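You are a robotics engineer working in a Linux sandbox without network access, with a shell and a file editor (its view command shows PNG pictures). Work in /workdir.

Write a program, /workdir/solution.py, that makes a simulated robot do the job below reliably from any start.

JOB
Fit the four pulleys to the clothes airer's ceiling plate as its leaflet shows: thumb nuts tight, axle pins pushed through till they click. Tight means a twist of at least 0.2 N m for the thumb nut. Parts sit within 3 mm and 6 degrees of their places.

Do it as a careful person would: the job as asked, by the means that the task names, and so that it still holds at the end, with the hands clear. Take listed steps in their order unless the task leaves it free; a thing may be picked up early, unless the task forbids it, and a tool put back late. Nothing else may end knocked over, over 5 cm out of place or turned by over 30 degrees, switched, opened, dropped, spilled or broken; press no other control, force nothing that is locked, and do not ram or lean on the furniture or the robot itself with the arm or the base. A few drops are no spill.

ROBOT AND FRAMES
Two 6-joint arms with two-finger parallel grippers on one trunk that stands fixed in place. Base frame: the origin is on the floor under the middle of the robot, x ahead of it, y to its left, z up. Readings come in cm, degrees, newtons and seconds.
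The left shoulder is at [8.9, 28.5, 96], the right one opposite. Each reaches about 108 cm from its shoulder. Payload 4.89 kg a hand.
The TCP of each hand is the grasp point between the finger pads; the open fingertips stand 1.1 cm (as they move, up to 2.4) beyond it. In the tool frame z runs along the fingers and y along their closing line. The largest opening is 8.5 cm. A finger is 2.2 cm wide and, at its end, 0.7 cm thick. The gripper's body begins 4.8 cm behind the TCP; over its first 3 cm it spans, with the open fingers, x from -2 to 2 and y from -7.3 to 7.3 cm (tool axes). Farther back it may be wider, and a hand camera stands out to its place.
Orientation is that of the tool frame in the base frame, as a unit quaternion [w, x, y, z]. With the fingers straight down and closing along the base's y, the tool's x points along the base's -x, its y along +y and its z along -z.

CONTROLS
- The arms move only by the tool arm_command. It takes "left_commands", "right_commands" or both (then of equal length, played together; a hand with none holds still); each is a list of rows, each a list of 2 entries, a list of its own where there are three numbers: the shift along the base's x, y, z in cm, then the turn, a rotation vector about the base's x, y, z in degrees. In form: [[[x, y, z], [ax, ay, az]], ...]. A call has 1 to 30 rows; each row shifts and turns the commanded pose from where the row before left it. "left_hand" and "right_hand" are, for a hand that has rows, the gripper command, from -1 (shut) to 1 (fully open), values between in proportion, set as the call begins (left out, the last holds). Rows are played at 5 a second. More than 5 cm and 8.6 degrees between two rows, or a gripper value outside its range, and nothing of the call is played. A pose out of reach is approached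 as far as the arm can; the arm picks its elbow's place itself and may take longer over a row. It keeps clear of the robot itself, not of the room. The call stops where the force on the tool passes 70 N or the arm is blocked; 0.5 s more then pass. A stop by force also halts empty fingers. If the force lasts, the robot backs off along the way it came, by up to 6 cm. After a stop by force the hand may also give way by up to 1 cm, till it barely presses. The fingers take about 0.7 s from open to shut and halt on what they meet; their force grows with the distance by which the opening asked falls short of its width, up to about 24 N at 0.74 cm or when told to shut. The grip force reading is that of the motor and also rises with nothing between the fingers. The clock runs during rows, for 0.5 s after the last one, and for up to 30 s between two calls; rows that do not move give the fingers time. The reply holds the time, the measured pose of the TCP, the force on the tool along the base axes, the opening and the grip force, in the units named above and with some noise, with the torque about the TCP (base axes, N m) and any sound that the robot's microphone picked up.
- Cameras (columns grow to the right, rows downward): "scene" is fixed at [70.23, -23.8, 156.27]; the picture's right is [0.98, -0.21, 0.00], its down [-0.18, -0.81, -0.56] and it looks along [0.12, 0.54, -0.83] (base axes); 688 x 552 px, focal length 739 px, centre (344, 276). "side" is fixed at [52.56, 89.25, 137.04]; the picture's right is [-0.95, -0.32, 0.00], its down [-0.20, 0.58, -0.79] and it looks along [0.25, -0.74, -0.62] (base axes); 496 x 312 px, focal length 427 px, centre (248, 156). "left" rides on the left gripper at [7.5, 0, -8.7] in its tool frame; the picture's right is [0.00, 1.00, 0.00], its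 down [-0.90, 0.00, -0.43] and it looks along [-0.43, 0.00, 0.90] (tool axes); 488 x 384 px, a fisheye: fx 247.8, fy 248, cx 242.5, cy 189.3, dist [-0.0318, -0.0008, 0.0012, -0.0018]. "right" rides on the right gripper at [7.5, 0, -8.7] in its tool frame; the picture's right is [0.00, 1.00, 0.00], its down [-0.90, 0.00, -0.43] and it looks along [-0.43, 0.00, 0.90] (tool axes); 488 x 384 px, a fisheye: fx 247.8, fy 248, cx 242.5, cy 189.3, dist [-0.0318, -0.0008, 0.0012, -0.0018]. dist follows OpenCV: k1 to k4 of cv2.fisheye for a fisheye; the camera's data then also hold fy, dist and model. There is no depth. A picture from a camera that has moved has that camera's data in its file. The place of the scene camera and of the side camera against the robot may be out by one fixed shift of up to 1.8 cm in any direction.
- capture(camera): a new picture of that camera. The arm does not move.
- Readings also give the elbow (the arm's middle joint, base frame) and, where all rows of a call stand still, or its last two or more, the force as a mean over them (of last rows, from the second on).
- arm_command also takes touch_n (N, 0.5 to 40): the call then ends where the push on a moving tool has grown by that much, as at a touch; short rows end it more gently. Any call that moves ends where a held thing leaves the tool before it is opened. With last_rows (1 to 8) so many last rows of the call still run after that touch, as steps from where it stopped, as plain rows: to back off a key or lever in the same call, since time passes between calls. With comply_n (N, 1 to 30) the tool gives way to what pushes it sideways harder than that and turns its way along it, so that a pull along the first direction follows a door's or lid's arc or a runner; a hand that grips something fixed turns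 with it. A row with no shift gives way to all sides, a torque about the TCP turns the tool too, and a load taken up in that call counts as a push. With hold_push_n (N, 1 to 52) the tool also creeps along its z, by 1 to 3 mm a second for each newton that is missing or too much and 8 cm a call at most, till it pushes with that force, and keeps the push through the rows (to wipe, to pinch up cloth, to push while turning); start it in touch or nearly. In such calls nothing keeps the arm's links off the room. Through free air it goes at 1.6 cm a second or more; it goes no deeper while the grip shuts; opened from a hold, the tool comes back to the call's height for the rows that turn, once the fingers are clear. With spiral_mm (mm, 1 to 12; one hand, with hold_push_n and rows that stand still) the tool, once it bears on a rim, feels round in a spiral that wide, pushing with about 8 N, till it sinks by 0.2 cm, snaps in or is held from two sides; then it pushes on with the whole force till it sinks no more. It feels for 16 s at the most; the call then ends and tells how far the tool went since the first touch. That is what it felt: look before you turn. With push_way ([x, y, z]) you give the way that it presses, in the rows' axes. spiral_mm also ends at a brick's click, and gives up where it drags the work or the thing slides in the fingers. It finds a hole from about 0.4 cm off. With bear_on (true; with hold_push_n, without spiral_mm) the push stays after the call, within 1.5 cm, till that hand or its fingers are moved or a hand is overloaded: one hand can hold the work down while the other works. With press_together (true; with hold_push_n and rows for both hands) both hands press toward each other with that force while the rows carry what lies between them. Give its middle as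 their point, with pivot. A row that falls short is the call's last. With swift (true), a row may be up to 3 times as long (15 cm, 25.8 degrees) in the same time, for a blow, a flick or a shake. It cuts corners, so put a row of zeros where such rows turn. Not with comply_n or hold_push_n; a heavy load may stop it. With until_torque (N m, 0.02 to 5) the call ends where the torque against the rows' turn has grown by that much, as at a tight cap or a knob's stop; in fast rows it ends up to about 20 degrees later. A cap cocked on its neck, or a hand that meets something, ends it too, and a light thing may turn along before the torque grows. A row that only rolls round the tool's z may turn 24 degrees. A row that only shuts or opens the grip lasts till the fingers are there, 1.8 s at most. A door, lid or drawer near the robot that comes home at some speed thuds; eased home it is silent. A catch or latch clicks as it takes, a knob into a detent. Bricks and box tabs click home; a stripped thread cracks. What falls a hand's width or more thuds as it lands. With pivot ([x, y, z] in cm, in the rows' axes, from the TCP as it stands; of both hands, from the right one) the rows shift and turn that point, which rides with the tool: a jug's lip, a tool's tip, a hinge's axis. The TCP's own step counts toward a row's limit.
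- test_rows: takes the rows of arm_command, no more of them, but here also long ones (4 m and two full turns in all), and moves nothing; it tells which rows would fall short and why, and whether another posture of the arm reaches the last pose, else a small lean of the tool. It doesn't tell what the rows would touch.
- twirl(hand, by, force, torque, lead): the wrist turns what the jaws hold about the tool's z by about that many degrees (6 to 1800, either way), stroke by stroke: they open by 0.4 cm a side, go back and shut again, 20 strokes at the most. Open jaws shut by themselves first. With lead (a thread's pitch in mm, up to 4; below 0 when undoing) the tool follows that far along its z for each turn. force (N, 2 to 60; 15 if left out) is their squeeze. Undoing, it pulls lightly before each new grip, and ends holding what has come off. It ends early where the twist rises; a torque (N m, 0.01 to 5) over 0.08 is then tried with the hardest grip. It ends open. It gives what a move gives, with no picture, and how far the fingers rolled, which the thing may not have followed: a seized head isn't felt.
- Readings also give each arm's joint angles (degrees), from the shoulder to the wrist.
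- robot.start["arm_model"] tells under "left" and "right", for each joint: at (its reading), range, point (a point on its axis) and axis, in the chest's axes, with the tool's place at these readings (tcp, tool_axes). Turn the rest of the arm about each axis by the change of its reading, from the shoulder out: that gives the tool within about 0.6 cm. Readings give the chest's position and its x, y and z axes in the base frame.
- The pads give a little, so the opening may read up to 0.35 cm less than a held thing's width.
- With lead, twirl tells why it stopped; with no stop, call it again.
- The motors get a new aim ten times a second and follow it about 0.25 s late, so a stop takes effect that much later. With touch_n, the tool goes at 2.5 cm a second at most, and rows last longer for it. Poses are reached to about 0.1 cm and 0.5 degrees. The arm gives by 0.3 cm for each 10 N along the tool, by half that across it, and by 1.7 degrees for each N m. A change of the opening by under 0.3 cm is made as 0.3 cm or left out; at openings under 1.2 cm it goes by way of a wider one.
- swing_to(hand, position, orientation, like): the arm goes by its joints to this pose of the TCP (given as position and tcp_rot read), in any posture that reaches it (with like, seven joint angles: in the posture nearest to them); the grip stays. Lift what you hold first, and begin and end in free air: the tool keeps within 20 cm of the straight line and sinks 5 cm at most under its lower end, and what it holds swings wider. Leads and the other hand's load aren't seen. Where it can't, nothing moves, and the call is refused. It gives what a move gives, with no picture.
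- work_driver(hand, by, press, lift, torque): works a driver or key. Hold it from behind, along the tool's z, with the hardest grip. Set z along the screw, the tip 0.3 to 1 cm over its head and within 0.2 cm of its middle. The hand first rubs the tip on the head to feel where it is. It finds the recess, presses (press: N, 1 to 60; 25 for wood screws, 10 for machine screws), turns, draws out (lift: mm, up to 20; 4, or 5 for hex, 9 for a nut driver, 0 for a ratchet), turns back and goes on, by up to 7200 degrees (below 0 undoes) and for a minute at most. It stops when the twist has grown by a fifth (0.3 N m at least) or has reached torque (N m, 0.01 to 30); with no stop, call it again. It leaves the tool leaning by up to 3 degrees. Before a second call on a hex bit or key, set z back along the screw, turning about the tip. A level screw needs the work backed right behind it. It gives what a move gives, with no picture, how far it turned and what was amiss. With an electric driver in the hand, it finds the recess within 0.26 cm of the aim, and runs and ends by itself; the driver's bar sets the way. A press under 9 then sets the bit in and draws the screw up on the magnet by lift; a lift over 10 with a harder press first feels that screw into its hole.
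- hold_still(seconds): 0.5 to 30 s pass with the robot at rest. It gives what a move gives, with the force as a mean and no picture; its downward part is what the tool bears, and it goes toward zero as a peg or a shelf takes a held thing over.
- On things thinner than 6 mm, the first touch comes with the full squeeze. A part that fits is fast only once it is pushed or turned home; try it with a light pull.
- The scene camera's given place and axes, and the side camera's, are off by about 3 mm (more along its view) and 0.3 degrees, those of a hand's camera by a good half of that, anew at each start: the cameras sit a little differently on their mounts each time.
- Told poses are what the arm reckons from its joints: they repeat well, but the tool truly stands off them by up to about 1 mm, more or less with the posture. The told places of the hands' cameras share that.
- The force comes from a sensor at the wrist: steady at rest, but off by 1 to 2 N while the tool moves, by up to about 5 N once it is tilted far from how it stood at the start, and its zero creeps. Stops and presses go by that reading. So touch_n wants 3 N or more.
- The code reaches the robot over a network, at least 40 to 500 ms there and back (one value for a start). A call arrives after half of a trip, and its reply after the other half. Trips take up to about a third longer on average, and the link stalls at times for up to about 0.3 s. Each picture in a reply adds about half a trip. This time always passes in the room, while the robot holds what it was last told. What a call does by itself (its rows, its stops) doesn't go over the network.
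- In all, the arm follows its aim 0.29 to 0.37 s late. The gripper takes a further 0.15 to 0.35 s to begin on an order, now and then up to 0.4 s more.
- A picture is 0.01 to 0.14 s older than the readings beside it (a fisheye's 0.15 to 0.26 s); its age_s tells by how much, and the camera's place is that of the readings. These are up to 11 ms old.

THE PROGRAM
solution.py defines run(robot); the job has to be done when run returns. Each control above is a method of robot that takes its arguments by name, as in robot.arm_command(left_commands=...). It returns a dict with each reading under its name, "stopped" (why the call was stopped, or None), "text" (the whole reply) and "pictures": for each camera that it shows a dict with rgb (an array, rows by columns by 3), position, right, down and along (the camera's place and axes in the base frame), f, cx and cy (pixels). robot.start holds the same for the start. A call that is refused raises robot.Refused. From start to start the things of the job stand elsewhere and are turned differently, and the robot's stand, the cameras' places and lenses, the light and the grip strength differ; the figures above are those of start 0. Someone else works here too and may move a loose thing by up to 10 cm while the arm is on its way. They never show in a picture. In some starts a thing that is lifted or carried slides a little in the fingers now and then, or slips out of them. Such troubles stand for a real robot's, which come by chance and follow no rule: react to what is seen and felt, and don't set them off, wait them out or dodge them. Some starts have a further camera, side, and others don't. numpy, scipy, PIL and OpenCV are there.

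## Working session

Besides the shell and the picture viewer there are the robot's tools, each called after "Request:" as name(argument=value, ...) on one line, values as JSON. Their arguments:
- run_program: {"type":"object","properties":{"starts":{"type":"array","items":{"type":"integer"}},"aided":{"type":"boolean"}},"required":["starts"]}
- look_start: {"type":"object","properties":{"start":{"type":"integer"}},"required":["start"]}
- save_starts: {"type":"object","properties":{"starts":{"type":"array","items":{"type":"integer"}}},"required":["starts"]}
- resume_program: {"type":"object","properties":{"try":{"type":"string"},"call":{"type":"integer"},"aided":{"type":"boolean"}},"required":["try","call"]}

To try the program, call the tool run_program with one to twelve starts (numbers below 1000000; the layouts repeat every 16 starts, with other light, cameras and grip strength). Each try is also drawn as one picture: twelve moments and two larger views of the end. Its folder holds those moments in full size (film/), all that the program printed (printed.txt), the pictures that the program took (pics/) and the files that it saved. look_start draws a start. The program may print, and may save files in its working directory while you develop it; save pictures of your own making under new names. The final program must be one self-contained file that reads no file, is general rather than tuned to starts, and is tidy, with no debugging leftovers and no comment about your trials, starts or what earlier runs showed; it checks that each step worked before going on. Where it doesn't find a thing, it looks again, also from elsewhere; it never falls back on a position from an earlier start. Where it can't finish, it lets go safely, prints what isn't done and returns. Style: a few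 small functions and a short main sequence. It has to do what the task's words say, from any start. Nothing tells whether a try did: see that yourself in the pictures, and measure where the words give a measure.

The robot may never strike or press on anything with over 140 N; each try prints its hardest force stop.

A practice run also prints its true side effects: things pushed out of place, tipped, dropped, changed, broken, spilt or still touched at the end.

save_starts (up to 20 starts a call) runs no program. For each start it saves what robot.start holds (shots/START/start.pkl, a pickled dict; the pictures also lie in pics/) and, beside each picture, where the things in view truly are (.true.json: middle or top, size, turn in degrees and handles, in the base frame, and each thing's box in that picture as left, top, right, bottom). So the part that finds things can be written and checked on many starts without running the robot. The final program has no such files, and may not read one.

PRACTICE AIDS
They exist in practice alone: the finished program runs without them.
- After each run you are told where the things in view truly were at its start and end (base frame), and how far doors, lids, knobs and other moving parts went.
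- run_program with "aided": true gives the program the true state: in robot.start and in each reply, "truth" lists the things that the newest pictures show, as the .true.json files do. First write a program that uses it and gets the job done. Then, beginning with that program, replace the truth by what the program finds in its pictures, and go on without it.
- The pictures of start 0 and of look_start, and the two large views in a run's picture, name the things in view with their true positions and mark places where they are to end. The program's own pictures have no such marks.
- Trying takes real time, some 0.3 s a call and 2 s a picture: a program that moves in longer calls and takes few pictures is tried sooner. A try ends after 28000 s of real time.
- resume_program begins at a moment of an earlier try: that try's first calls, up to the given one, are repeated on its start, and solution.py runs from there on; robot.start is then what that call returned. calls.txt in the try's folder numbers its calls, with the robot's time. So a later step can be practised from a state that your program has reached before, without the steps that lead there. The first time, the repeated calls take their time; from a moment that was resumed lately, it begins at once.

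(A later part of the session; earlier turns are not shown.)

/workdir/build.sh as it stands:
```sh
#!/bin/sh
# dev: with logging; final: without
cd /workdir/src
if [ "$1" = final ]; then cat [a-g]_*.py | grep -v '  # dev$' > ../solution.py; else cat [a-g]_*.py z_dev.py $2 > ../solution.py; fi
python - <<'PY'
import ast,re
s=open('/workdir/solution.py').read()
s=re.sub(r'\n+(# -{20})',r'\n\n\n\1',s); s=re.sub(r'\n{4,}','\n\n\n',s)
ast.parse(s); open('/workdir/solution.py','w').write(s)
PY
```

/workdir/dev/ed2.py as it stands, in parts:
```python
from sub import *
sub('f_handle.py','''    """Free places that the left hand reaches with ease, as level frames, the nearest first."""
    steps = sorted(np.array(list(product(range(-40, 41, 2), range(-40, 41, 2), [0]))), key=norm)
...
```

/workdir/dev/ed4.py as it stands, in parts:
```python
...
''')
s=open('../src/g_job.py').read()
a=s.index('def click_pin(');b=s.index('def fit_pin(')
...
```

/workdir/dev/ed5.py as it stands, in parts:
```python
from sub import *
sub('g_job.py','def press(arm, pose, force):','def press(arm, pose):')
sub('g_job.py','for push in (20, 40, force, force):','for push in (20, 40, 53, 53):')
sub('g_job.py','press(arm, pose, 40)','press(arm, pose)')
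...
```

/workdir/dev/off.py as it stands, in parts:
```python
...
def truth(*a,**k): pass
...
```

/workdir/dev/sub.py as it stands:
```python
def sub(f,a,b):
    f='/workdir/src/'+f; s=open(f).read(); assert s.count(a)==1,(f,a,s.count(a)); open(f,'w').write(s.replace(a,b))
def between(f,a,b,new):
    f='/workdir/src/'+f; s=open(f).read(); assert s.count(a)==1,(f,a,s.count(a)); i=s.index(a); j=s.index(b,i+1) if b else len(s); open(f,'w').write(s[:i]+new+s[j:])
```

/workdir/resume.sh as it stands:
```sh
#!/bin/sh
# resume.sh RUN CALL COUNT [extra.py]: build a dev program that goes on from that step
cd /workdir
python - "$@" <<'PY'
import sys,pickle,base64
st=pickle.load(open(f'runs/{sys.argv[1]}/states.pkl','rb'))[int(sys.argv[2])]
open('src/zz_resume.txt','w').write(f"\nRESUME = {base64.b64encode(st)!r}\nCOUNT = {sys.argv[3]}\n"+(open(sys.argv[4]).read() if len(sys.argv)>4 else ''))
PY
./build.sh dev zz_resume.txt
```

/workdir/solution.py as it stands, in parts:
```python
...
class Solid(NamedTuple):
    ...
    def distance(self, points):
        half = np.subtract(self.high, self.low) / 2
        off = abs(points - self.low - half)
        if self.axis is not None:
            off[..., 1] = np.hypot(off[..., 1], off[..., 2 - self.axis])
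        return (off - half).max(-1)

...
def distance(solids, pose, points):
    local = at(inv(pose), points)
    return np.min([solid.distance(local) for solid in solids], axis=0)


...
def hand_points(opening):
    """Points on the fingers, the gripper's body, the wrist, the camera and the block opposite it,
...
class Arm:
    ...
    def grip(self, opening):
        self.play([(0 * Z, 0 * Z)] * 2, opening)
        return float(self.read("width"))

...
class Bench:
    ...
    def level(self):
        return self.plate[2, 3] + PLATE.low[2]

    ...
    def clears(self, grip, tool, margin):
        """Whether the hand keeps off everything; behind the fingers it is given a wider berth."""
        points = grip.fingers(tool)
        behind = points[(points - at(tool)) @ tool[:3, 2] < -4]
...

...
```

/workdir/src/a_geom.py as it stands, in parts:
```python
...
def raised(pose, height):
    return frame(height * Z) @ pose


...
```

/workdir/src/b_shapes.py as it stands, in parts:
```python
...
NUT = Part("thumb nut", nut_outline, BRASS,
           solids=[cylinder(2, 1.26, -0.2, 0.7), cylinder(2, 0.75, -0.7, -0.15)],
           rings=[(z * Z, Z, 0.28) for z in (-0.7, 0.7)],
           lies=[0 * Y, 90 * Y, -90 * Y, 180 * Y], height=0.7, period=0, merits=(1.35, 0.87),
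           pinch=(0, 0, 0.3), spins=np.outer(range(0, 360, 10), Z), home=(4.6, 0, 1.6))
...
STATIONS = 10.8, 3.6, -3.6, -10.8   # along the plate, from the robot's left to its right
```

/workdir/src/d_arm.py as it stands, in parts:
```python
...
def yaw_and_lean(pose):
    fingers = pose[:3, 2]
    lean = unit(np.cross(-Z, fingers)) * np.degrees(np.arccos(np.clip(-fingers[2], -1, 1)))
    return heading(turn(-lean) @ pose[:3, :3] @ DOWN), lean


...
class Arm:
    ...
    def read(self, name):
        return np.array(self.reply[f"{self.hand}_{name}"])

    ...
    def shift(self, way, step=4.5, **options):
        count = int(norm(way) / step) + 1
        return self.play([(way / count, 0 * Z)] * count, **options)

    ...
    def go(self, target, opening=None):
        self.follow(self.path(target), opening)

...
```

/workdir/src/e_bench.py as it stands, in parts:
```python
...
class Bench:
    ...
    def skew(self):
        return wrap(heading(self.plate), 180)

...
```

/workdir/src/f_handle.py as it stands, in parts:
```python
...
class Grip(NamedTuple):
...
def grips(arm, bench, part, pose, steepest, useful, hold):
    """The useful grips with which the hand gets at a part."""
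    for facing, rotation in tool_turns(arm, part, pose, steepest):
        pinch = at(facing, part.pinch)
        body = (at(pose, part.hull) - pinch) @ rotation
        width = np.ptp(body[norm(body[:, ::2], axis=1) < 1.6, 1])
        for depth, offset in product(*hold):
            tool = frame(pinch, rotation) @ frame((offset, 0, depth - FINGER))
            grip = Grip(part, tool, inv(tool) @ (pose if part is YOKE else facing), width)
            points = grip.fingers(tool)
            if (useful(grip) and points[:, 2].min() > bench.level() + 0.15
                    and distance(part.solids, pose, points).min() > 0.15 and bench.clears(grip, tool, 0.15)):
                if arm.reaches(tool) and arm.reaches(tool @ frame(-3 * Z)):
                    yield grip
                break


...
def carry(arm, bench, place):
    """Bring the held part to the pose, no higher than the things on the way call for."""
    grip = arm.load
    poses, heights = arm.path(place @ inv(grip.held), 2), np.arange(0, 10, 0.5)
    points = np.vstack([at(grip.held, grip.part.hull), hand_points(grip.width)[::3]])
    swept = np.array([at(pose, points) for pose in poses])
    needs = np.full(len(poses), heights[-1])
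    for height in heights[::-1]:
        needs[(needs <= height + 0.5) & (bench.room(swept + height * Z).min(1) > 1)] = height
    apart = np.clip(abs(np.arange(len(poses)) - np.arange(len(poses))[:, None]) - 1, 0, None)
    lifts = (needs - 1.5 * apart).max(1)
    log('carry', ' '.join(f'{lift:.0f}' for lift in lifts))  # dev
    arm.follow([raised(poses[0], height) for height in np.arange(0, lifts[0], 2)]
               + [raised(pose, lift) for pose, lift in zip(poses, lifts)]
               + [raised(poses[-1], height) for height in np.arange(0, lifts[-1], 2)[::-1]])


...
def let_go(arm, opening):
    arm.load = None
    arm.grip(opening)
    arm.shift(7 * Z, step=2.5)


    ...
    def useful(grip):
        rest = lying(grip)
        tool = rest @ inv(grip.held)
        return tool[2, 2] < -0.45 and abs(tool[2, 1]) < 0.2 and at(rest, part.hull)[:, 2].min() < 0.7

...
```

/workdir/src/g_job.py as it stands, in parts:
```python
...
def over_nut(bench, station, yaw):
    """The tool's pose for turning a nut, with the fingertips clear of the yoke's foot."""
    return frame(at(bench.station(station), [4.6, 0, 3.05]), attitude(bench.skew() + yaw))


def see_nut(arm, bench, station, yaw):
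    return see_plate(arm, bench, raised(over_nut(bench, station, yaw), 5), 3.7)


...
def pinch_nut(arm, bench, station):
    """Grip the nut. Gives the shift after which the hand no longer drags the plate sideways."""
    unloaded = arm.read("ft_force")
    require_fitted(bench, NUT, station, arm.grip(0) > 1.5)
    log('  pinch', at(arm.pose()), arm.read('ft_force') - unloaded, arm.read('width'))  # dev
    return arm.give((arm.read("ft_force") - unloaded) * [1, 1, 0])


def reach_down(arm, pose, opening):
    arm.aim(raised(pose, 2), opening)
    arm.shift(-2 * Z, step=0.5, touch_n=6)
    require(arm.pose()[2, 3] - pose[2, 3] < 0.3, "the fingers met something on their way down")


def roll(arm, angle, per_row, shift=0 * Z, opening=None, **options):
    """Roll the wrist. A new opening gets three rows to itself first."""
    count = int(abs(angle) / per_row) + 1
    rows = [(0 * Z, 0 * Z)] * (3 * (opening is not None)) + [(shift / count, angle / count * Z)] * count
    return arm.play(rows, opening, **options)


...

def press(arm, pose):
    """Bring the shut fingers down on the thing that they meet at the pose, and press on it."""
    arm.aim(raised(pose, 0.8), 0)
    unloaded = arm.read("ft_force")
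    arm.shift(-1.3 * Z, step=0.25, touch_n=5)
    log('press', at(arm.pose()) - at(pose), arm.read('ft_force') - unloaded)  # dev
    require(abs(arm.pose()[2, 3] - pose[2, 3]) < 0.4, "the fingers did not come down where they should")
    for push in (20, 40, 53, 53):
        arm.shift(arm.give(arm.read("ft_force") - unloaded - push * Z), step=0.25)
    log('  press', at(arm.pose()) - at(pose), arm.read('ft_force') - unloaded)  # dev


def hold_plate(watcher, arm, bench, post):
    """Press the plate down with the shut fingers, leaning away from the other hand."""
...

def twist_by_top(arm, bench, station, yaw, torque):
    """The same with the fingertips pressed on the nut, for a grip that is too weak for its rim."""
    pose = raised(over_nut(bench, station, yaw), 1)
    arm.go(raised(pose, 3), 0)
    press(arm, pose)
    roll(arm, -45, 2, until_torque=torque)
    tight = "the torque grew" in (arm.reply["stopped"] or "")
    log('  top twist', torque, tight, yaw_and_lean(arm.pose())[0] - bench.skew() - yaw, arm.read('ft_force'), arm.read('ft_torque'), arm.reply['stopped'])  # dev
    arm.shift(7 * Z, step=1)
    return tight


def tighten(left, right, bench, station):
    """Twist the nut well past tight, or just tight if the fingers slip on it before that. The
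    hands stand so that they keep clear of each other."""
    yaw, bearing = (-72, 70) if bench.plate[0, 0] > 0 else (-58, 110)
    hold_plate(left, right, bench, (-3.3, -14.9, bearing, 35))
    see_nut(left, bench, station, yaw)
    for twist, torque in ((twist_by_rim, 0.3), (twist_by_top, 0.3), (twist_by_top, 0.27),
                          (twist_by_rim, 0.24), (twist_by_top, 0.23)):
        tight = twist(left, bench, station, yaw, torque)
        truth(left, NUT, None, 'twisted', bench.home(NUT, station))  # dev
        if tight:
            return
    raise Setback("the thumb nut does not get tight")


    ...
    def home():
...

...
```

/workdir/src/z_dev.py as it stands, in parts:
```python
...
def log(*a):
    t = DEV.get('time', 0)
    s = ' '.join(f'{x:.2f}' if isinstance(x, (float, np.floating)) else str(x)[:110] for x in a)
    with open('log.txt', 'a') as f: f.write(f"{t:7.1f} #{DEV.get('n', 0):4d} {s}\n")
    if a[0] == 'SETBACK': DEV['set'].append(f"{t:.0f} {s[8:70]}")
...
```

```bash
cd /workdir; for s in 485 304 323; do echo == $s; awk '/STEP tighten thumb nut 1/{p=1} p' runs/040_start$s/log.txt | grep -E "  twist|top twist|SETBACK|   press|STOPPED|squeeze|HEARD" | grep -v "rose to the torque asked for $" | awk '!/squeeze 4.[2-9]/' | cut -c1-110; done
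```

```text
== 485
  791.9 # 326   press [-0.02 -0.04 -0.04] [ 0.1 -1.6 48.7]
  808.9 # 334   twist 0.30 False -50.12 [0.5 0.1 0. ] None
  823.2 # 344   press [ 0.1   0.01 -0.01] [-0.2  1.  50.7]
  831.8 # 345   top twist 0.30 False -44.67 [ 0.  -5.5 34.6] [-0.06  0.15  0.2 ] None
  849.0 # 356   press [-0.04 -0.01 -0.01] [-2.5 -1.9 49.5]
  850.1 # 357   top twist 0.27 True -0.38 [-2.6 -0.3  4.8] [-0.03  0.07  0.01] stopped in row 3 (left hand): t
  868.7 # 367   twist 0.30 False -50.02 [ 0.8 -0.1  0.1] None
  886.0 # 379   press [-0.1  -0.04 -0.02] [-2.1 -0.4 50.4]
  893.0 # 380   top twist 0.30 False -44.15 [-3.6 -7.  49.9] [-0.01  0.28  0.31] None
  907.2 # 389   press [-0.03 -0.    0.  ] [-1.9  0.1 50.3]
  912.6 # 390   top twist 0.27 False -44.63 [-9.2 -4.8 51.9] [0.05 0.36 0.36] None
  941.0 # 399   twist 0.24 False -50.41 [0.6 0.3 0.1] None
  958.7 # 411   press [-0.08 -0.03  0.  ] [-2.5  0.3 51.5]
  966.9 # 412   top twist 0.23 False -44.63 [-6.3 -5.6 50.8] [0.01 0.33 0.33] None
  969.4 # 414 SETBACK tighten thumb nut 2 the thumb nut does not get tight
  997.7 # 428   press [-0.06 -0.   -0.04] [-3.4 -3.7 50. ]
 1013.9 # 435   twist 0.30 False -49.92 [0.8 0.4 0.4] None
 1031.2 # 447   press [ 0.08 -0.05  0.  ] [-2.5  0.  50.2]
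 1037.7 # 448   top twist 0.30 True -32.85 [-1.9 -0.2  4.2] [0.   0.19 0.02] stopped in row 19 (left hand): th
 1058.4 # 459   twist 0.30 False -50.39 [0.8 0.3 0.6] None
 1074.9 # 470   press [-0.05 -0.02  0.01] [-4.   1.8 52.1]
 1076.1 # 471   top twist 0.30 True -1.17 [-1.8  0.9  5.3] [0.04 0.12 0.  ] stopped in row 3 (left hand): the 
 1095.6 # 482   twist 0.30 False -49.88 [ 0.1  0.  -0.1] None
 1110.9 # 492   press [-0.04 -0.03  0.01] [-2.   0.  49.8]
 1114.5 # 493   top twist 0.30 True -16.69 [-1.   1.4  4. ] [-0.03  0.06  0.  ] stopped in row 10 (left hand):
 1278.2 # 590   press [-0.04 -0.04 -0.05] [-1.8 -2.3 46.9]
 1340.3 # 631   squeeze 3.43 19.8 [4.6 1.2 4.8]
 1341.7 # 632   squeeze 3.37 19.4 [3.1 1.3 5.7]
 1343.1 # 633    HEARD : snap
 1343.1 # 633   squeeze 3.2 19.6 [6.6 0.6 4.9]
 1398.7 # 661   press [-0.08 -0.01 -0.07] [-0.4 -0.3 47. ]
 1459.5 # 700   squeeze 3.32 19.3 [ 5.1 -0.6  5.2]
 1460.9 # 701    HEARD : snap
 1460.9 # 701   squeeze 3.25 20.0 [ 3.5 -0.6  6. ]
 1487.4 # 715   press [-0.02 -0.03 -0.06] [-0.4 -1.7 49. ]
 1547.1 # 751    HEARD : snap
 1547.1 # 751   squeeze 3.16 20.4 [ 4.7 -0.9  4.2]
 1548.5 # 752   squeeze 3.16 19.8 [5.4 1.2 4.1]
 1612.8 # 794    HEARD : snap
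 1612.8 # 794   squeeze 3.64 20.0 [-4.6  2.   6.3]
 1614.2 # 795   squeeze 3.64 20.2 [-4.7  2.1  6.3]
== 304
  635.5 # 316   press [ 0.02 -0.04  0.03] [-3.4 -3.  48.8]
  661.8 # 325   twist 0.30 False -49.62 [-0.5  0.4 -1.2] None
  674.6 # 335   press [0.06 0.07 0.13] [-1.4  0.  51.6]
  675.6 # 336   top twist 0.30 True -0.06 [-3.2  0.4  4.6] [ 0.06 -0.01  0.01] stopped in row 3 (left hand): t
  703.7 # 346   twist 0.30 False -29.72 [ 0.   0.6 -0.8] None
  716.4 # 356   press [0.02 0.01 0.15] [-3.8 -1.5 50.8]
  717.3 # 357   top twist 0.30 True -0.00 [-3.3 -1.   4.1] [0.07 0.03 0.04] stopped in row 2 (left hand): the 
  733.9 # 366   twist 0.30 False -49.90 [-0.1  0.2 -0.2] None
  747.3 # 376   press [ 0.03 -0.01  0.15] [-1.9 -0.7 49.8]
  748.3 # 377   top twist 0.30 True -0.56 [-2.4  0.1  5.2] [0.06 0.02 0.  ] stopped in row 3 (left hand): the 
  775.5 # 387   twist 0.30 False -56.55 [ 0.1  0.  -0.4] None
  789.9 # 398   press [-0.05 -0.02  0.16] [-3.1  1.2 51. ]
  790.9 # 399   top twist 0.30 True -0.32 [-2.3  0.5  3.4] [-0.01  0.    0.  ] stopped in row 3 (left hand): t
  910.9 # 484   press [ 0.01 -0.02  0.02] [-4.5 -3.2 47.3]
  968.8 # 526    HEARD : snap
  968.8 # 526   squeeze 3.16 21.9 [-8.4 -1.2  8.7]
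  970.1 # 527   squeeze 3.16 22.2 [-9.8 -1.6  9. ]
 1028.7 # 571    HEARD : snap
 1028.7 # 571   squeeze 3.16 22.3 [-11.3  -0.8   8. ]
 1030.0 # 572   squeeze 3.16 21.7 [-11.2  -0.5   7.8]
 1058.1 # 588   press [-0.12 -0.02  0.03] [-4.7 -2.8 47.7]
 1112.0 # 627   squeeze 3.55 21.5 [-12.   -0.2   9.4]
 1113.3 # 628    HEARD : snap
 1113.3 # 628   squeeze 3.16 21.5 [-7.8  0.1  9.6]
 1168.4 # 668    HEARD : snap
 1168.4 # 668   squeeze 3.16 21.8 [-10.2   0.   10.1]
 1169.7 # 669   squeeze 3.16 21.8 [-10.2  -0.1  10.1]
== 323
  631.4 # 323   press [-0.04 -0.05 -0.04] [-4.5 -1.1 48. ]
  657.8 # 332   twist 0.30 False -48.99 [ 0.5  0.1 -0.9] None
  672.8 # 343   press [0.07 0.   0.03] [-1.6  0.3 41.5]
  675.6 # 344   top twist 0.30 True -8.96 [-1.8  0.5  4.2] [0.02 0.16 0.06] stopped in row 7 (left hand): the 
  704.1 # 355   twist 0.30 False -52.69 [ 0.8  0.5 -0.9] None
  719.0 # 366   press [-0.06 -0.03  0.04] [-1.7  0.8 49.8]
  721.5 # 367   top twist 0.30 True -7.00 [-1.2  0.3  4.3] [0.   0.12 0.06] stopped in row 5 (left hand): the 
  748.8 # 377   twist 0.30 False -25.04 [ 1.2  1.3 -0.3] None
  763.9 # 389   press [-0.02  0.03  0.05] [-3.9  0.5 51.1]
  771.2 # 390   top twist 0.30 False -44.32 [-3.1 -4.2 48.8] [-0.14  0.34  0.35] None
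  786.9 # 401   press [-0.02 -0.07  0.04] [-3.3  0.5 48.7]
  788.0 # 402   top twist 0.27 True -1.40 [-1.   1.   4.5] [-0.08  0.09  0.06] stopped in row 3 (left hand): t
  813.0 # 411   twist 0.30 False -56.86 [ 0.9  0.1 -0.9] None
  826.7 # 421   press [-0.03  0.    0.05] [-3.   0.7 48.9]
  828.2 # 422   top twist 0.30 True -3.78 [-2.   0.8  3.8] [0.02 0.26 0.06] stopped in row 3 (left hand): the 
  955.1 # 508   press [ 0.01 -0.03 -0.03] [-3.3 -2.9 46.1]
 1012.6 # 549    HEARD : snap
 1012.6 # 549   squeeze 3.15 21.6 [-2.4  0.   5.7]
 1014.0 # 550   squeeze 3.15 21.7 [-2.5  0.1  5.5]
 1070.4 # 592    HEARD : snap
 1070.4 # 592   squeeze 3.15 22.1 [-3.4 -0.3  5.1]
 1071.7 # 593   squeeze 3.15 21.6 [-6.4  1.1  5.5]
 1100.2 # 609   press [-0.07 -0.02 -0.02] [-2.9 -1.4 48.2]
 1157.6 # 649    HEARD : snap
 1157.6 # 649   squeeze 3.15 21.8 [-1.4 -0.1  5.5]
 1158.9 # 650   squeeze 3.15 22.2 [-1.3  0.2  5.5]
 1216.4 # 692    HEARD : snap
 1216.4 # 692   squeeze 3.15 22.0 [-3.3  0.2  4.9]
 1217.7 # 693   squeeze 3.15 21.8 [-6.4  1.8  5.3]
```

```bash
cd /workdir/dev; cat > ed6.py <<'E'
from sub import *
s=open('../src/g_job.py').read()
a=s.index('def twist_by_top(');b=s.index('def tighten(')
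s=s[:a]+'''def felt_twist(arm, angle):
    """The mean torque against a clockwise turn, over eight rolls by the angle."""
    torques = []
    for _ in range(8):
        roll(arm, angle, 2)
        torques.append(arm.read("ft_torque")[2])
        log('    felt', arm.pose()[2, 3], arm.read('ft_force'), arm.read('ft_torque'), arm.read('width'))  # dev
    return np.mean(torques)


def twist_by_top(arm, bench, station, yaw, torque):
    """The same with the fingertips pressed on the nut, for a grip that is too weak for its rim."""
    pose = raised(over_nut(bench, station, yaw), 1)
    arm.go(raised(pose, 3), 0)
    unloaded = felt_twist(arm, 0)
    press(arm, pose)
    roll(arm, -20, 2)
    twist = felt_twist(arm, -3) - unloaded
    log('  top twist', torque, f'{twist:.3f} {unloaded:.3f}', arm.read('ft_force'))  # dev
    arm.shift(7 * Z, step=1)
    return twist > torque


'''+s[b:]
open('../src/g_job.py','w').write(s)
sub('g_job.py','''(twist_by_top, 0.3), (twist_by_top, 0.27),
                          (twist_by_rim, 0.24), (twist_by_top, 0.23)):''','''(twist_by_top, 0.26), (twist_by_top, 0.25),
                          (twist_by_rim, 0.25), (twist_by_top, 0.23)):''')
E
python ed6.py; cd ..; grep "STEP tighten thumb nut 1" runs/036_start494/log.txt; cat > dev/t_top3.py <<'E'

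_resume = dev_resume
def both(left, right, bench, station, order):
    hold_plate(left, right, bench, (-3.3, -14.9, 70, 35))
    see_nut(left, bench, station, -72)
    truth(left, NUT, None, 'before', bench.home(NUT, station))
    for way in order:
        if way == 'r':
            reach_down(left, over_nut(bench, station, -72), 3.7)
            a = felt_twist(left, 0)
            left.shift(pinch_nut(left, bench, station))
            b = felt_twist(left, 0)
            tight = left.twist(50, 0.3)
            log('  RIM', tight, f'{a:.3f} {b:.3f}', yaw_and_lean(left.pose())[0] - bench.skew() + 72)
            let_go(left, 3.7)
        else:
            twist_by_top(left, bench, station, -72, 0.26)
        truth(left, NUT, None, 'twisted', bench.home(NUT, station))
def dev_resume(steps, left, right, bench):
    _resume(steps, left, right, bench)
    return [("both", both, s, o) for s, o in zip(STATIONS, ('rt', 'tr', 'rt', 'tr'))]
E
./resume.sh 036_start494 $(grep "STEP tighten thumb nut 1" runs/036_start494/log.txt | sed 's/.*# *\([0-9]*\).*/\1/') 4 dev/t_top3.py
```

```text
  699.2 # 354 STEP tighten thumb nut 1
```

Request:
resume_program(try="036_start494", call=354, aided=true)

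```text
start 494: the program ran to its end; ended at 1023 s after 235 calls; force stops 1, the hardest at 70 N; side effects: none; picture: runs/041_start494/film.png
truly, at the start (base frame, cm): ceiling plate middle [78.0, 23.2, 72.9], turned -90.0 degrees; pulley yoke middle [88.0, 33.3, 73.7], turned -90.0 degrees; pulley wheel middle [67.7, 46.4, 74.4], turned -96.0 degrees; pulley yoke middle [87.8, 26.9, 73.7], turned -89.0 degrees; pulley wheel middle [72.7, 45.8, 74.4], turned -96.0 degrees; pulley yoke middle [88.0, 18.9, 73.7], turned -90.0 degrees; pulley wheel middle [77.6, 45.2, 74.4], turned -96.0 degrees; pulley yoke middle [78.0, 4.0, 73.7], turned -91.0 degrees; pulley wheel middle [82.6, 44.7, 74.4], turned -96.0 degrees; thumb nut middle [68.4, 11.1, 72.7], turned 123.0 degrees; axle pin middle [59.4, 28.5, 73.5], turned -85.0 degrees; thumb nut middle [62.5, 1.0, 72.7], turned 174.0 degrees; axle pin middle [59.8, 23.5, 73.5], turned -85.0 degrees; thumb nut middle [88.6, 5.0, 72.7], turned -94.0 degrees; axle pin middle [60.2, 18.5, 73.5], turned -85.0 degrees; thumb nut middle [67.3, 27.5, 72.7], turned 9.0 degrees
truly, at the end (base frame, cm): ceiling plate middle [78.4, 23.2, 72.9], turned -89.0 degrees; pulley yoke middle [78.5, 34.0, 74.1], turned -89.0 degrees; pulley wheel middle [67.7, 46.4, 74.4], turned -96.0 degrees; pulley yoke middle [78.6, 26.8, 74.1], turned -89.0 degrees; pulley wheel middle [72.7, 45.8, 74.4], turned -96.0 degrees; pulley yoke middle [78.7, 19.7, 74.1], turned -89.0 degrees; pulley wheel middle [77.6, 45.2, 74.4], turned -96.0 degrees; pulley yoke middle [78.7, 12.4, 74.1], turned -90.0 degrees; pulley wheel middle [82.6, 44.7, 74.4], turned -96.0 degrees; thumb nut middle [80.7, 26.9, 73.4], turned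 135.0 degrees; axle pin middle [59.4, 28.5, 73.5], turned -85.0 degrees; thumb nut middle [80.8, 12.5, 73.4], turned -164.0 degrees; axle pin middle [59.8, 23.5, 73.5], turned -85.0 degrees; thumb nut middle [80.7, 19.7, 73.4], turned -124.0 degrees; axle pin middle [60.2, 18.5, 73.5], turned -85.0 degrees; thumb nut middle [80.6, 34.1, 73.4], turned 2.0 degrees
All four pulleys are fitted, the nuts tight and the pins home.
END 1022.7
```

```bash
cd /workdir; grep -E "RIM|top twist|TRUE|SETBACK|HEARD|   press" runs/041_start494/log.txt | cut -c1-110; grep -B9 "top twist" runs/041_start494/log.txt | grep felt | head -16 | cut -c1-120
```

```text
  716.1 # 365   press [-0.02 -0.06 -0.06] [-2.3 -3.  48.1]
  719.0 # 368    TRUE before thumb nut [-0.18  0.02 -0.67] yaw 22.00 tilt 0 [72.7, 74.1]
  754.1 # 389   RIM True 0.029 0.013 -6.34
  757.1 # 392    TRUE twisted thumb nut [-0.18  0.02 -0.67] yaw 2.00 tilt 0 [72.7, 74.1]
  775.9 # 409   press [0.09 0.01 0.05] [-1.5 -0.3 51.5]
  788.0 # 418   top twist 0.26 0.199 0.019 [ 0.9 -0.5  5.8]
  791.2 # 420    TRUE twisted thumb nut [-0.18  0.02 -0.67] yaw 1.00 tilt 0 [72.7, 74.1]
  793.4 # 423    TRUE before thumb nut [-0.14  0.05 -0.67] yaw 140.00 tilt 0 [72.7, 74.1]
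  810.9 # 438   press [-0.06  0.04  0.05] [-1.7 -1.2 51.2]
  822.6 # 447   top twist 0.26 0.342 0.020 [-0.9 -6.1 51.5]
  824.8 # 449    TRUE twisted thumb nut [-0.24  0.05 -0.67] yaw 137.00 tilt 0 [72.7, 74.1]
  860.2 # 470   RIM True 0.029 0.035 -20.79
  863.2 # 473    TRUE twisted thumb nut [-0.14  0.15 -0.67] yaw 134.00 tilt 0 [72.7, 74.1]
  864.8 # 476    TRUE before thumb nut [-0.2   0.17 -0.67] yaw -106.00 tilt 0 [72.7, 74.1]
  903.7 # 499   RIM True 0.021 0.064 -9.15
  906.7 # 502    TRUE twisted thumb nut [-0.1   0.27 -0.67] yaw -123.00 tilt 0 [72.7, 74.1]
  923.5 # 517   press [-0.01 -0.01  0.07] [-3.8 -0.3 50.2]
  935.1 # 526   top twist 0.26 0.301 0.024 [-4.7 -3.3 51.4]
  937.4 # 528    TRUE twisted thumb nut [-0.1   0.27 -0.67] yaw -124.00 tilt 0 [72.7, 74.1]
  939.6 # 531    TRUE before thumb nut [-0.1   0.2  -0.67] yaw -143.00 tilt 0 [72.7, 74.1]
  956.3 # 546   press [ 0.03 -0.02  0.05] [-2.6  0.3 51.1]
  968.0 # 555   top twist 0.26 0.315 0.034 [-6.7 -2.2 53.4]
  970.3 # 557    TRUE twisted thumb nut [-0.1   0.2  -0.67] yaw -158.00 tilt 0 [72.7, 74.1]
 1006.8 # 580   RIM True 0.013 -0.010 -19.57
 1009.8 # 583    TRUE twisted thumb nut [-0.1   0.2  -0.67] yaw -164.00 tilt 0 [72.7, 74.1]
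  779.9 # 411     felt 76.56 [-3.7 -3.6 52.7] [0.1  0.27 0.37] 0.0
  781.0 # 412     felt 76.56 [-3.2 -3.5 53.1] [0.1  0.32 0.42] 0.0
  782.1 # 413     felt 76.56 [-1.9 -2.6 51.7] [-0.04  0.37  0.38] 0.0
  783.2 # 414     felt 76.56 [-2.5 -2.6 52.8] [-0.06  0.39  0.39] 0.0
  784.8 # 415     felt 76.57 [-1.9 -0.2  6.1] [0.   0.3  0.04] 0.0
  785.8 # 416     felt 76.57 [-1.  -0.3  6.8] [0.02 0.32 0.04] 0.0
  786.9 # 417     felt 76.57 [0.  0.1 6. ] [-0.08  0.08  0.05] 0.0
  788.0 # 418     felt 76.57 [ 0.9 -0.5  5.8] [-0.02  0.19  0.05] 0.0
  814.9 # 440     felt 76.59 [ 0.9 -4.2 53.5] [0.   0.32 0.35] 0.0
  816.0 # 441     felt 76.59 [ 0.8 -3.7 53. ] [-0.05  0.33  0.33] 0.0
  817.1 # 442     felt 76.59 [ 1.1 -4.3 51.3] [0.06 0.29 0.35] 0.0
  818.2 # 443     felt 76.59 [-2.  -3.8 53.6] [-0.08  0.39  0.38] 0.0
  819.3 # 444     felt 76.59 [-2.5 -4.1 53.5] [0.04 0.3  0.38] 0.0
  820.4 # 445     felt 76.56 [-2.3 -3.5 53.7] [-0.11  0.39  0.37] 0.0
  821.5 # 446     felt 76.56 [-0.5 -6.1 51.5] [-0.13  0.38  0.35] 0.0
  822.6 # 447     felt 76.56 [-0.9 -6.1 51.5] [-0.14  0.36  0.39] 0.0
```

```bash
cd /workdir/dev; cat > ed7.py <<'E'
from sub import *
sub('g_job.py','def press(arm, pose):','def press(arm, pose, force):')
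sub('g_job.py','for push in (20, 40, 53, 53):','for push in (20, 40, force, force):')
sub('g_job.py','''    press(arm, pose)
    arm.post''','''    press(arm, pose, 53)
    arm.post''')
sub('g_job.py','''    press(arm, pose)
    roll''','''    press(arm, pose, 47)
    roll''')
sub('g_job.py','''(twist_by_top, 0.26), (twist_by_top, 0.25),
                          (twist_by_rim, 0.25), (twist_by_top, 0.23)):''','''(twist_by_top, 0.25), (twist_by_rim, 0.25),
                          (twist_by_top, 0.23), (twist_by_top, 0.22)):''')
sub('g_job.py','''    """The same with the fingertips pressed on the nut, for a grip that is too weak for its rim."""''',
'''    """Twist the nut with the fingertips pressed on it, which takes no strong grip. Tells whether
    it took the torque (N m)."""''')
E
python ed7.py; cd ..; ./build.sh final; cp solution.py dev/final_042.py; md5sum solution.py; wc -l solution.py; python -m pyflakes solution.py 2>&1 | head; grep -n -E "log\(|truth|dev|open\(" solution.py; awk 'length>106' solution.py; diff dev/final_033.py solution.py
```

```text
768c008754f4a44430180184d9444261  solution.py
1474 solution.py
python3.13: No module named pyflakes
                    and distance(part.solids, pose, points).min() > 0.15 and bench.clears(grip, tool, 0.15)):
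533c533,534
<     """Points on the fingers, the gripper's body, the wrist and the camera, in the tool's frame."""
---
>     """Points on the fingers, the gripper's body, the wrist, the camera and the block opposite it,
>     in the tool's frame."""
539,540c540,541
<     camera = product((5.5, 9.5), (-2, 2), (-8, -11))
<     return np.array([*fingers, *body, *wrist, *camera])
---
>     camera_and_block = product((9.5, 7.5, 5.5, -3.5, -5.5), (-2, 0, 2), (-8, -10, -12))
>     return np.array([*fingers, *body, *wrist, *camera_and_block])
743a745,750
>     def clears(self, grip, tool, margin):
>         """Whether the hand keeps off everything; behind the fingers it is given a wider berth."""
>         points = grip.fingers(tool)
>         behind = points[(points - at(tool)) @ tool[:3, 2] < -4]
>         return self.room(points).min() > margin and self.gaps(behind).min() > 1.1
> 
922c929
<                     and min(bench.room(points).min(), distance(part.solids, pose, points).min()) > 0.15):
---
>                     and distance(part.solids, pose, points).min() > 0.15 and bench.clears(grip, tool, 0.15)):
930c937
<     return tool[2, 2] < -0.45 and bench.room(grip.fingers(tool)).min() > 0.1 and arm.reaches(tool)
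---
>     return tool[2, 2] < -0.45 and bench.clears(grip, tool, 0.1) and arm.reaches(tool)
1031a1039
>     require((arm.pose() @ arm.load.held - place)[2, 3] < 0.9, "the part did not come down")
1044c1052,1053
<     """Free places that the left hand reaches with ease, as level frames, the nearest first."""
---
>     """Free places that the left hand reaches with ease, as level frames: the roomy ones and then
>     the narrow ones, the nearest first."""
1047,1053c1056,1063
<     points = points[(bench.beyond(points) < 0) & (bench.gaps(points + 0.2 * Z) > 2.9)]
<     for point, yaw in product(points, (0, 45, -45, 90, -90, 135, -135, 180)):
<         place = frame(point, turn((heading(goal) + yaw) * Z))
<         body = at(place, part.hull * [1, 1, 0] + 0.2 * Z)
<         if (bench.gaps(body).min() > 1.6 and bench.beyond(body).max() < 2.5
<                 and left.reaches(frame(point + 3 * Z, turn(-15 * Y) @ DOWN))):
<             yield place
---
>     for margin in (1.6, 0.8):
>         free = points[(bench.beyond(points) < 0) & (bench.gaps(points + 0.2 * Z) > margin + 1.3)]
>         for point, yaw in product(free, (0, 45, -45, 90, -90, 135, -135, 180)):
>             place = frame(point, turn((heading(goal) + yaw) * Z))
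>             body = at(place, part.hull * [1, 1, 0] + 0.2 * Z)
>             if (bench.gaps(body).min() > margin and bench.beyond(body).max() < 2.5
>                     and left.reaches(frame(point + 3 * Z, turn(-15 * Y) @ DOWN))):
>                 yield place
1077c1087,1088
<                 if can_put(arm, bench, grip, place) and plain_way(grip, place):
---
>                 if (can_put(arm, bench, grip, place) and plain_way(grip, place)
>                         and bench.gaps(at(place, part.hull)).min() > 0.6):
1254a1266,1275
> def press(arm, pose, force):
>     """Bring the shut fingers down on the thing that they meet at the pose, and press on it."""
>     arm.aim(raised(pose, 0.8), 0)
>     unloaded = arm.read("ft_force")
>     arm.shift(-1.3 * Z, step=0.25, touch_n=5)
>     require(abs(arm.pose()[2, 3] - pose[2, 3]) < 0.4, "the fingers did not come down where they should")
>     for push in (20, 40, force, force):
>         arm.shift(arm.give(arm.read("ft_force") - unloaded - push * Z), step=0.25)
> 
> 
1261,1262c1282,1283
<     (x, left, bearing), poses = post, []
<     for yaw, pitch in ((bearing, 30), (bearing, 35), (bearing - 20, 35), (bearing - 35, 35)):
---
>     (x, left, bearing, lean), poses = post, []
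>     for yaw, pitch in ((bearing, lean), (bearing, 35), (bearing - 20, 35), (bearing - 35, 35)):
1267,1272c1288
<     arm.aim(raised(pose, 0.8))
<     unloaded = arm.read("ft_force")
<     arm.shift(-1.3 * Z, step=0.25, touch_n=5)
<     require(abs(arm.pose()[2, 3] - pose[2, 3]) < 0.4, "the right hand did not come down on the plate")
<     for push in (20, 40, 40, 40):
<         arm.shift(arm.give(arm.read("ft_force") - unloaded - push * Z), step=0.25)
---
>     press(arm, pose, 53)
1275a1292,1322
> def twist_by_rim(arm, bench, station, yaw, torque):
>     """Twist the pinched nut through one of its corners. Tells whether it took the torque (N m)."""
>     reach_down(arm, over_nut(bench, station, yaw), 3.7)
>     arm.shift(pinch_nut(arm, bench, station))
>     tight = arm.twist(50, torque)
>     let_go(arm, 3.7)
>     return tight
> 
> 
> def felt_twist(arm, angle):
>     """The mean torque against a clockwise turn, over eight rolls by the angle."""
>     torques = []
>     for _ in range(8):
>         roll(arm, angle, 2)
>         torques.append(arm.read("ft_torque")[2])
>     return np.mean(torques)
> 
> 
> def twist_by_top(arm, bench, station, yaw, torque):
>     """Twist the nut with the fingertips pressed on it, which takes no strong grip. Tells whether
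>     it took the torque (N m)."""
>     pose = raised(over_nut(bench, station, yaw), 1)
>     arm.go(raised(pose, 3), 0)
>     unloaded = felt_twist(arm, 0)
>     press(arm, pose, 47)
>     roll(arm, -20, 2)
>     twist = felt_twist(arm, -3) - unloaded
>     arm.shift(7 * Z, step=1)
>     return twist > torque
> 
> 
1277,1280c1324,1327
<     """Twist the nut well past tight, or just tight if the fingers slip on it before that. Each
<     stroke is long enough to meet one of its corners, and keeps clear of the right hand."""
<     hold_plate(left, right, bench, (-3.3, -14.9, 90))
<     yaw = -72 if bench.plate[0, 0] > 0 else -58
---
>     """Twist the nut well past tight, or just tight if the fingers slip on it before that. The
>     hands stand so that they keep clear of each other."""
>     yaw, bearing = (-72, 70) if bench.plate[0, 0] > 0 else (-58, 110)
>     hold_plate(left, right, bench, (-3.3, -14.9, bearing, 35))
1282,1286c1329,1331
<     for twist in (0.3, 0.28, 0.25, 0.23, 0.21):
<         reach_down(left, over_nut(bench, station, yaw), 3.7)
<         left.shift(pinch_nut(left, bench, station))
<         tight = left.twist(50, twist)
<         let_go(left, 3.7)
---
>     for twist, torque in ((twist_by_rim, 0.3), (twist_by_top, 0.25), (twist_by_rim, 0.25),
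>                           (twist_by_top, 0.23), (twist_by_top, 0.22)):
>         tight = twist(left, bench, station, yaw, torque)
1344,1345c1389,1396
<     """Squeeze the pin home between one finger on its head and one on the far cheek. That finger
<     may end on the pin's tip instead; then the click has to tell."""
---
>     """Squeeze the pin home between one finger on its head and one on the far cheek; the arm helps
>     a weak grip. The far finger may end on the pin's tip; then the click has to tell."""
>     def squeeze(advance, opening):
>         arm.play([(advance / 2, 0 * Z)] * 2 + [(0 * Z, 0 * Z)], opening)
> 
>     def home():
>         return arm.read("width") < (3.75 if arm.heard_click else 3.22)
> 
1347a1399
>     axis, unloaded = bench.plate[:3, 0], arm.read("ft_force")
1349,1350c1401,1405
<         arm.play([(advance / 2 * bench.plate[:3, 0], 0 * Z)] * 2 + [(0 * Z, 0 * Z)], opening)
<     width = arm.read("width")
---
>         squeeze(advance * axis, opening)
>     for push in (10, 12, 14, 16, 18, 18, 18):
>         if not home():
>             squeeze(arm.give((push + (arm.read("ft_force") - unloaded) @ axis) * axis), 0)
>     there, clicked = arm.read("width") > 2.7, home()
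1352,1353c1407,1408
<     require_fitted(bench, PIN, station, width > 2.7)
<     require(width < (3.75 if arm.heard_click else 3.5), "the axle pin did not click home")
---
>     require_fitted(bench, PIN, station, there)
>     require(clicked, "the axle pin did not click home")
1357c1412
<     post = (3.5, -7.2, 65) if station > 0 else (3.3, -14.9, 90)
---
>     post = (3.5, -7.2, 65, 30) if station > 0 else (3.3, -14.9, 90, 30)
```

```bash
cd /workdir/dev; python - <<'E'
from sub import *
sub('f_handle.py','hand_points(grip.width)[::3]])','hand_points(grip.width)])')
sub('f_handle.py','''            if (useful(grip) and points[:, 2].min() > bench.level() + 0.15
                    and distance(part.solids, pose, points).min() > 0.15 and bench.clears(grip, tool, 0.15)):''',
'''            if (useful(grip) and points[:, 2].min() > bench.level() + 0.15
                    and distance(part.solids, pose, points).min() > 0.15
                    and bench.clears(grip, tool, 0.15)):''')
E
cd ..; ./build.sh final; cp solution.py dev/final_042.py; md5sum solution.py; python -c "import solution"; awk 'length>106' solution.py
```

```text
a949ce222ea04e61e4bc6643cecb383c  solution.py
```

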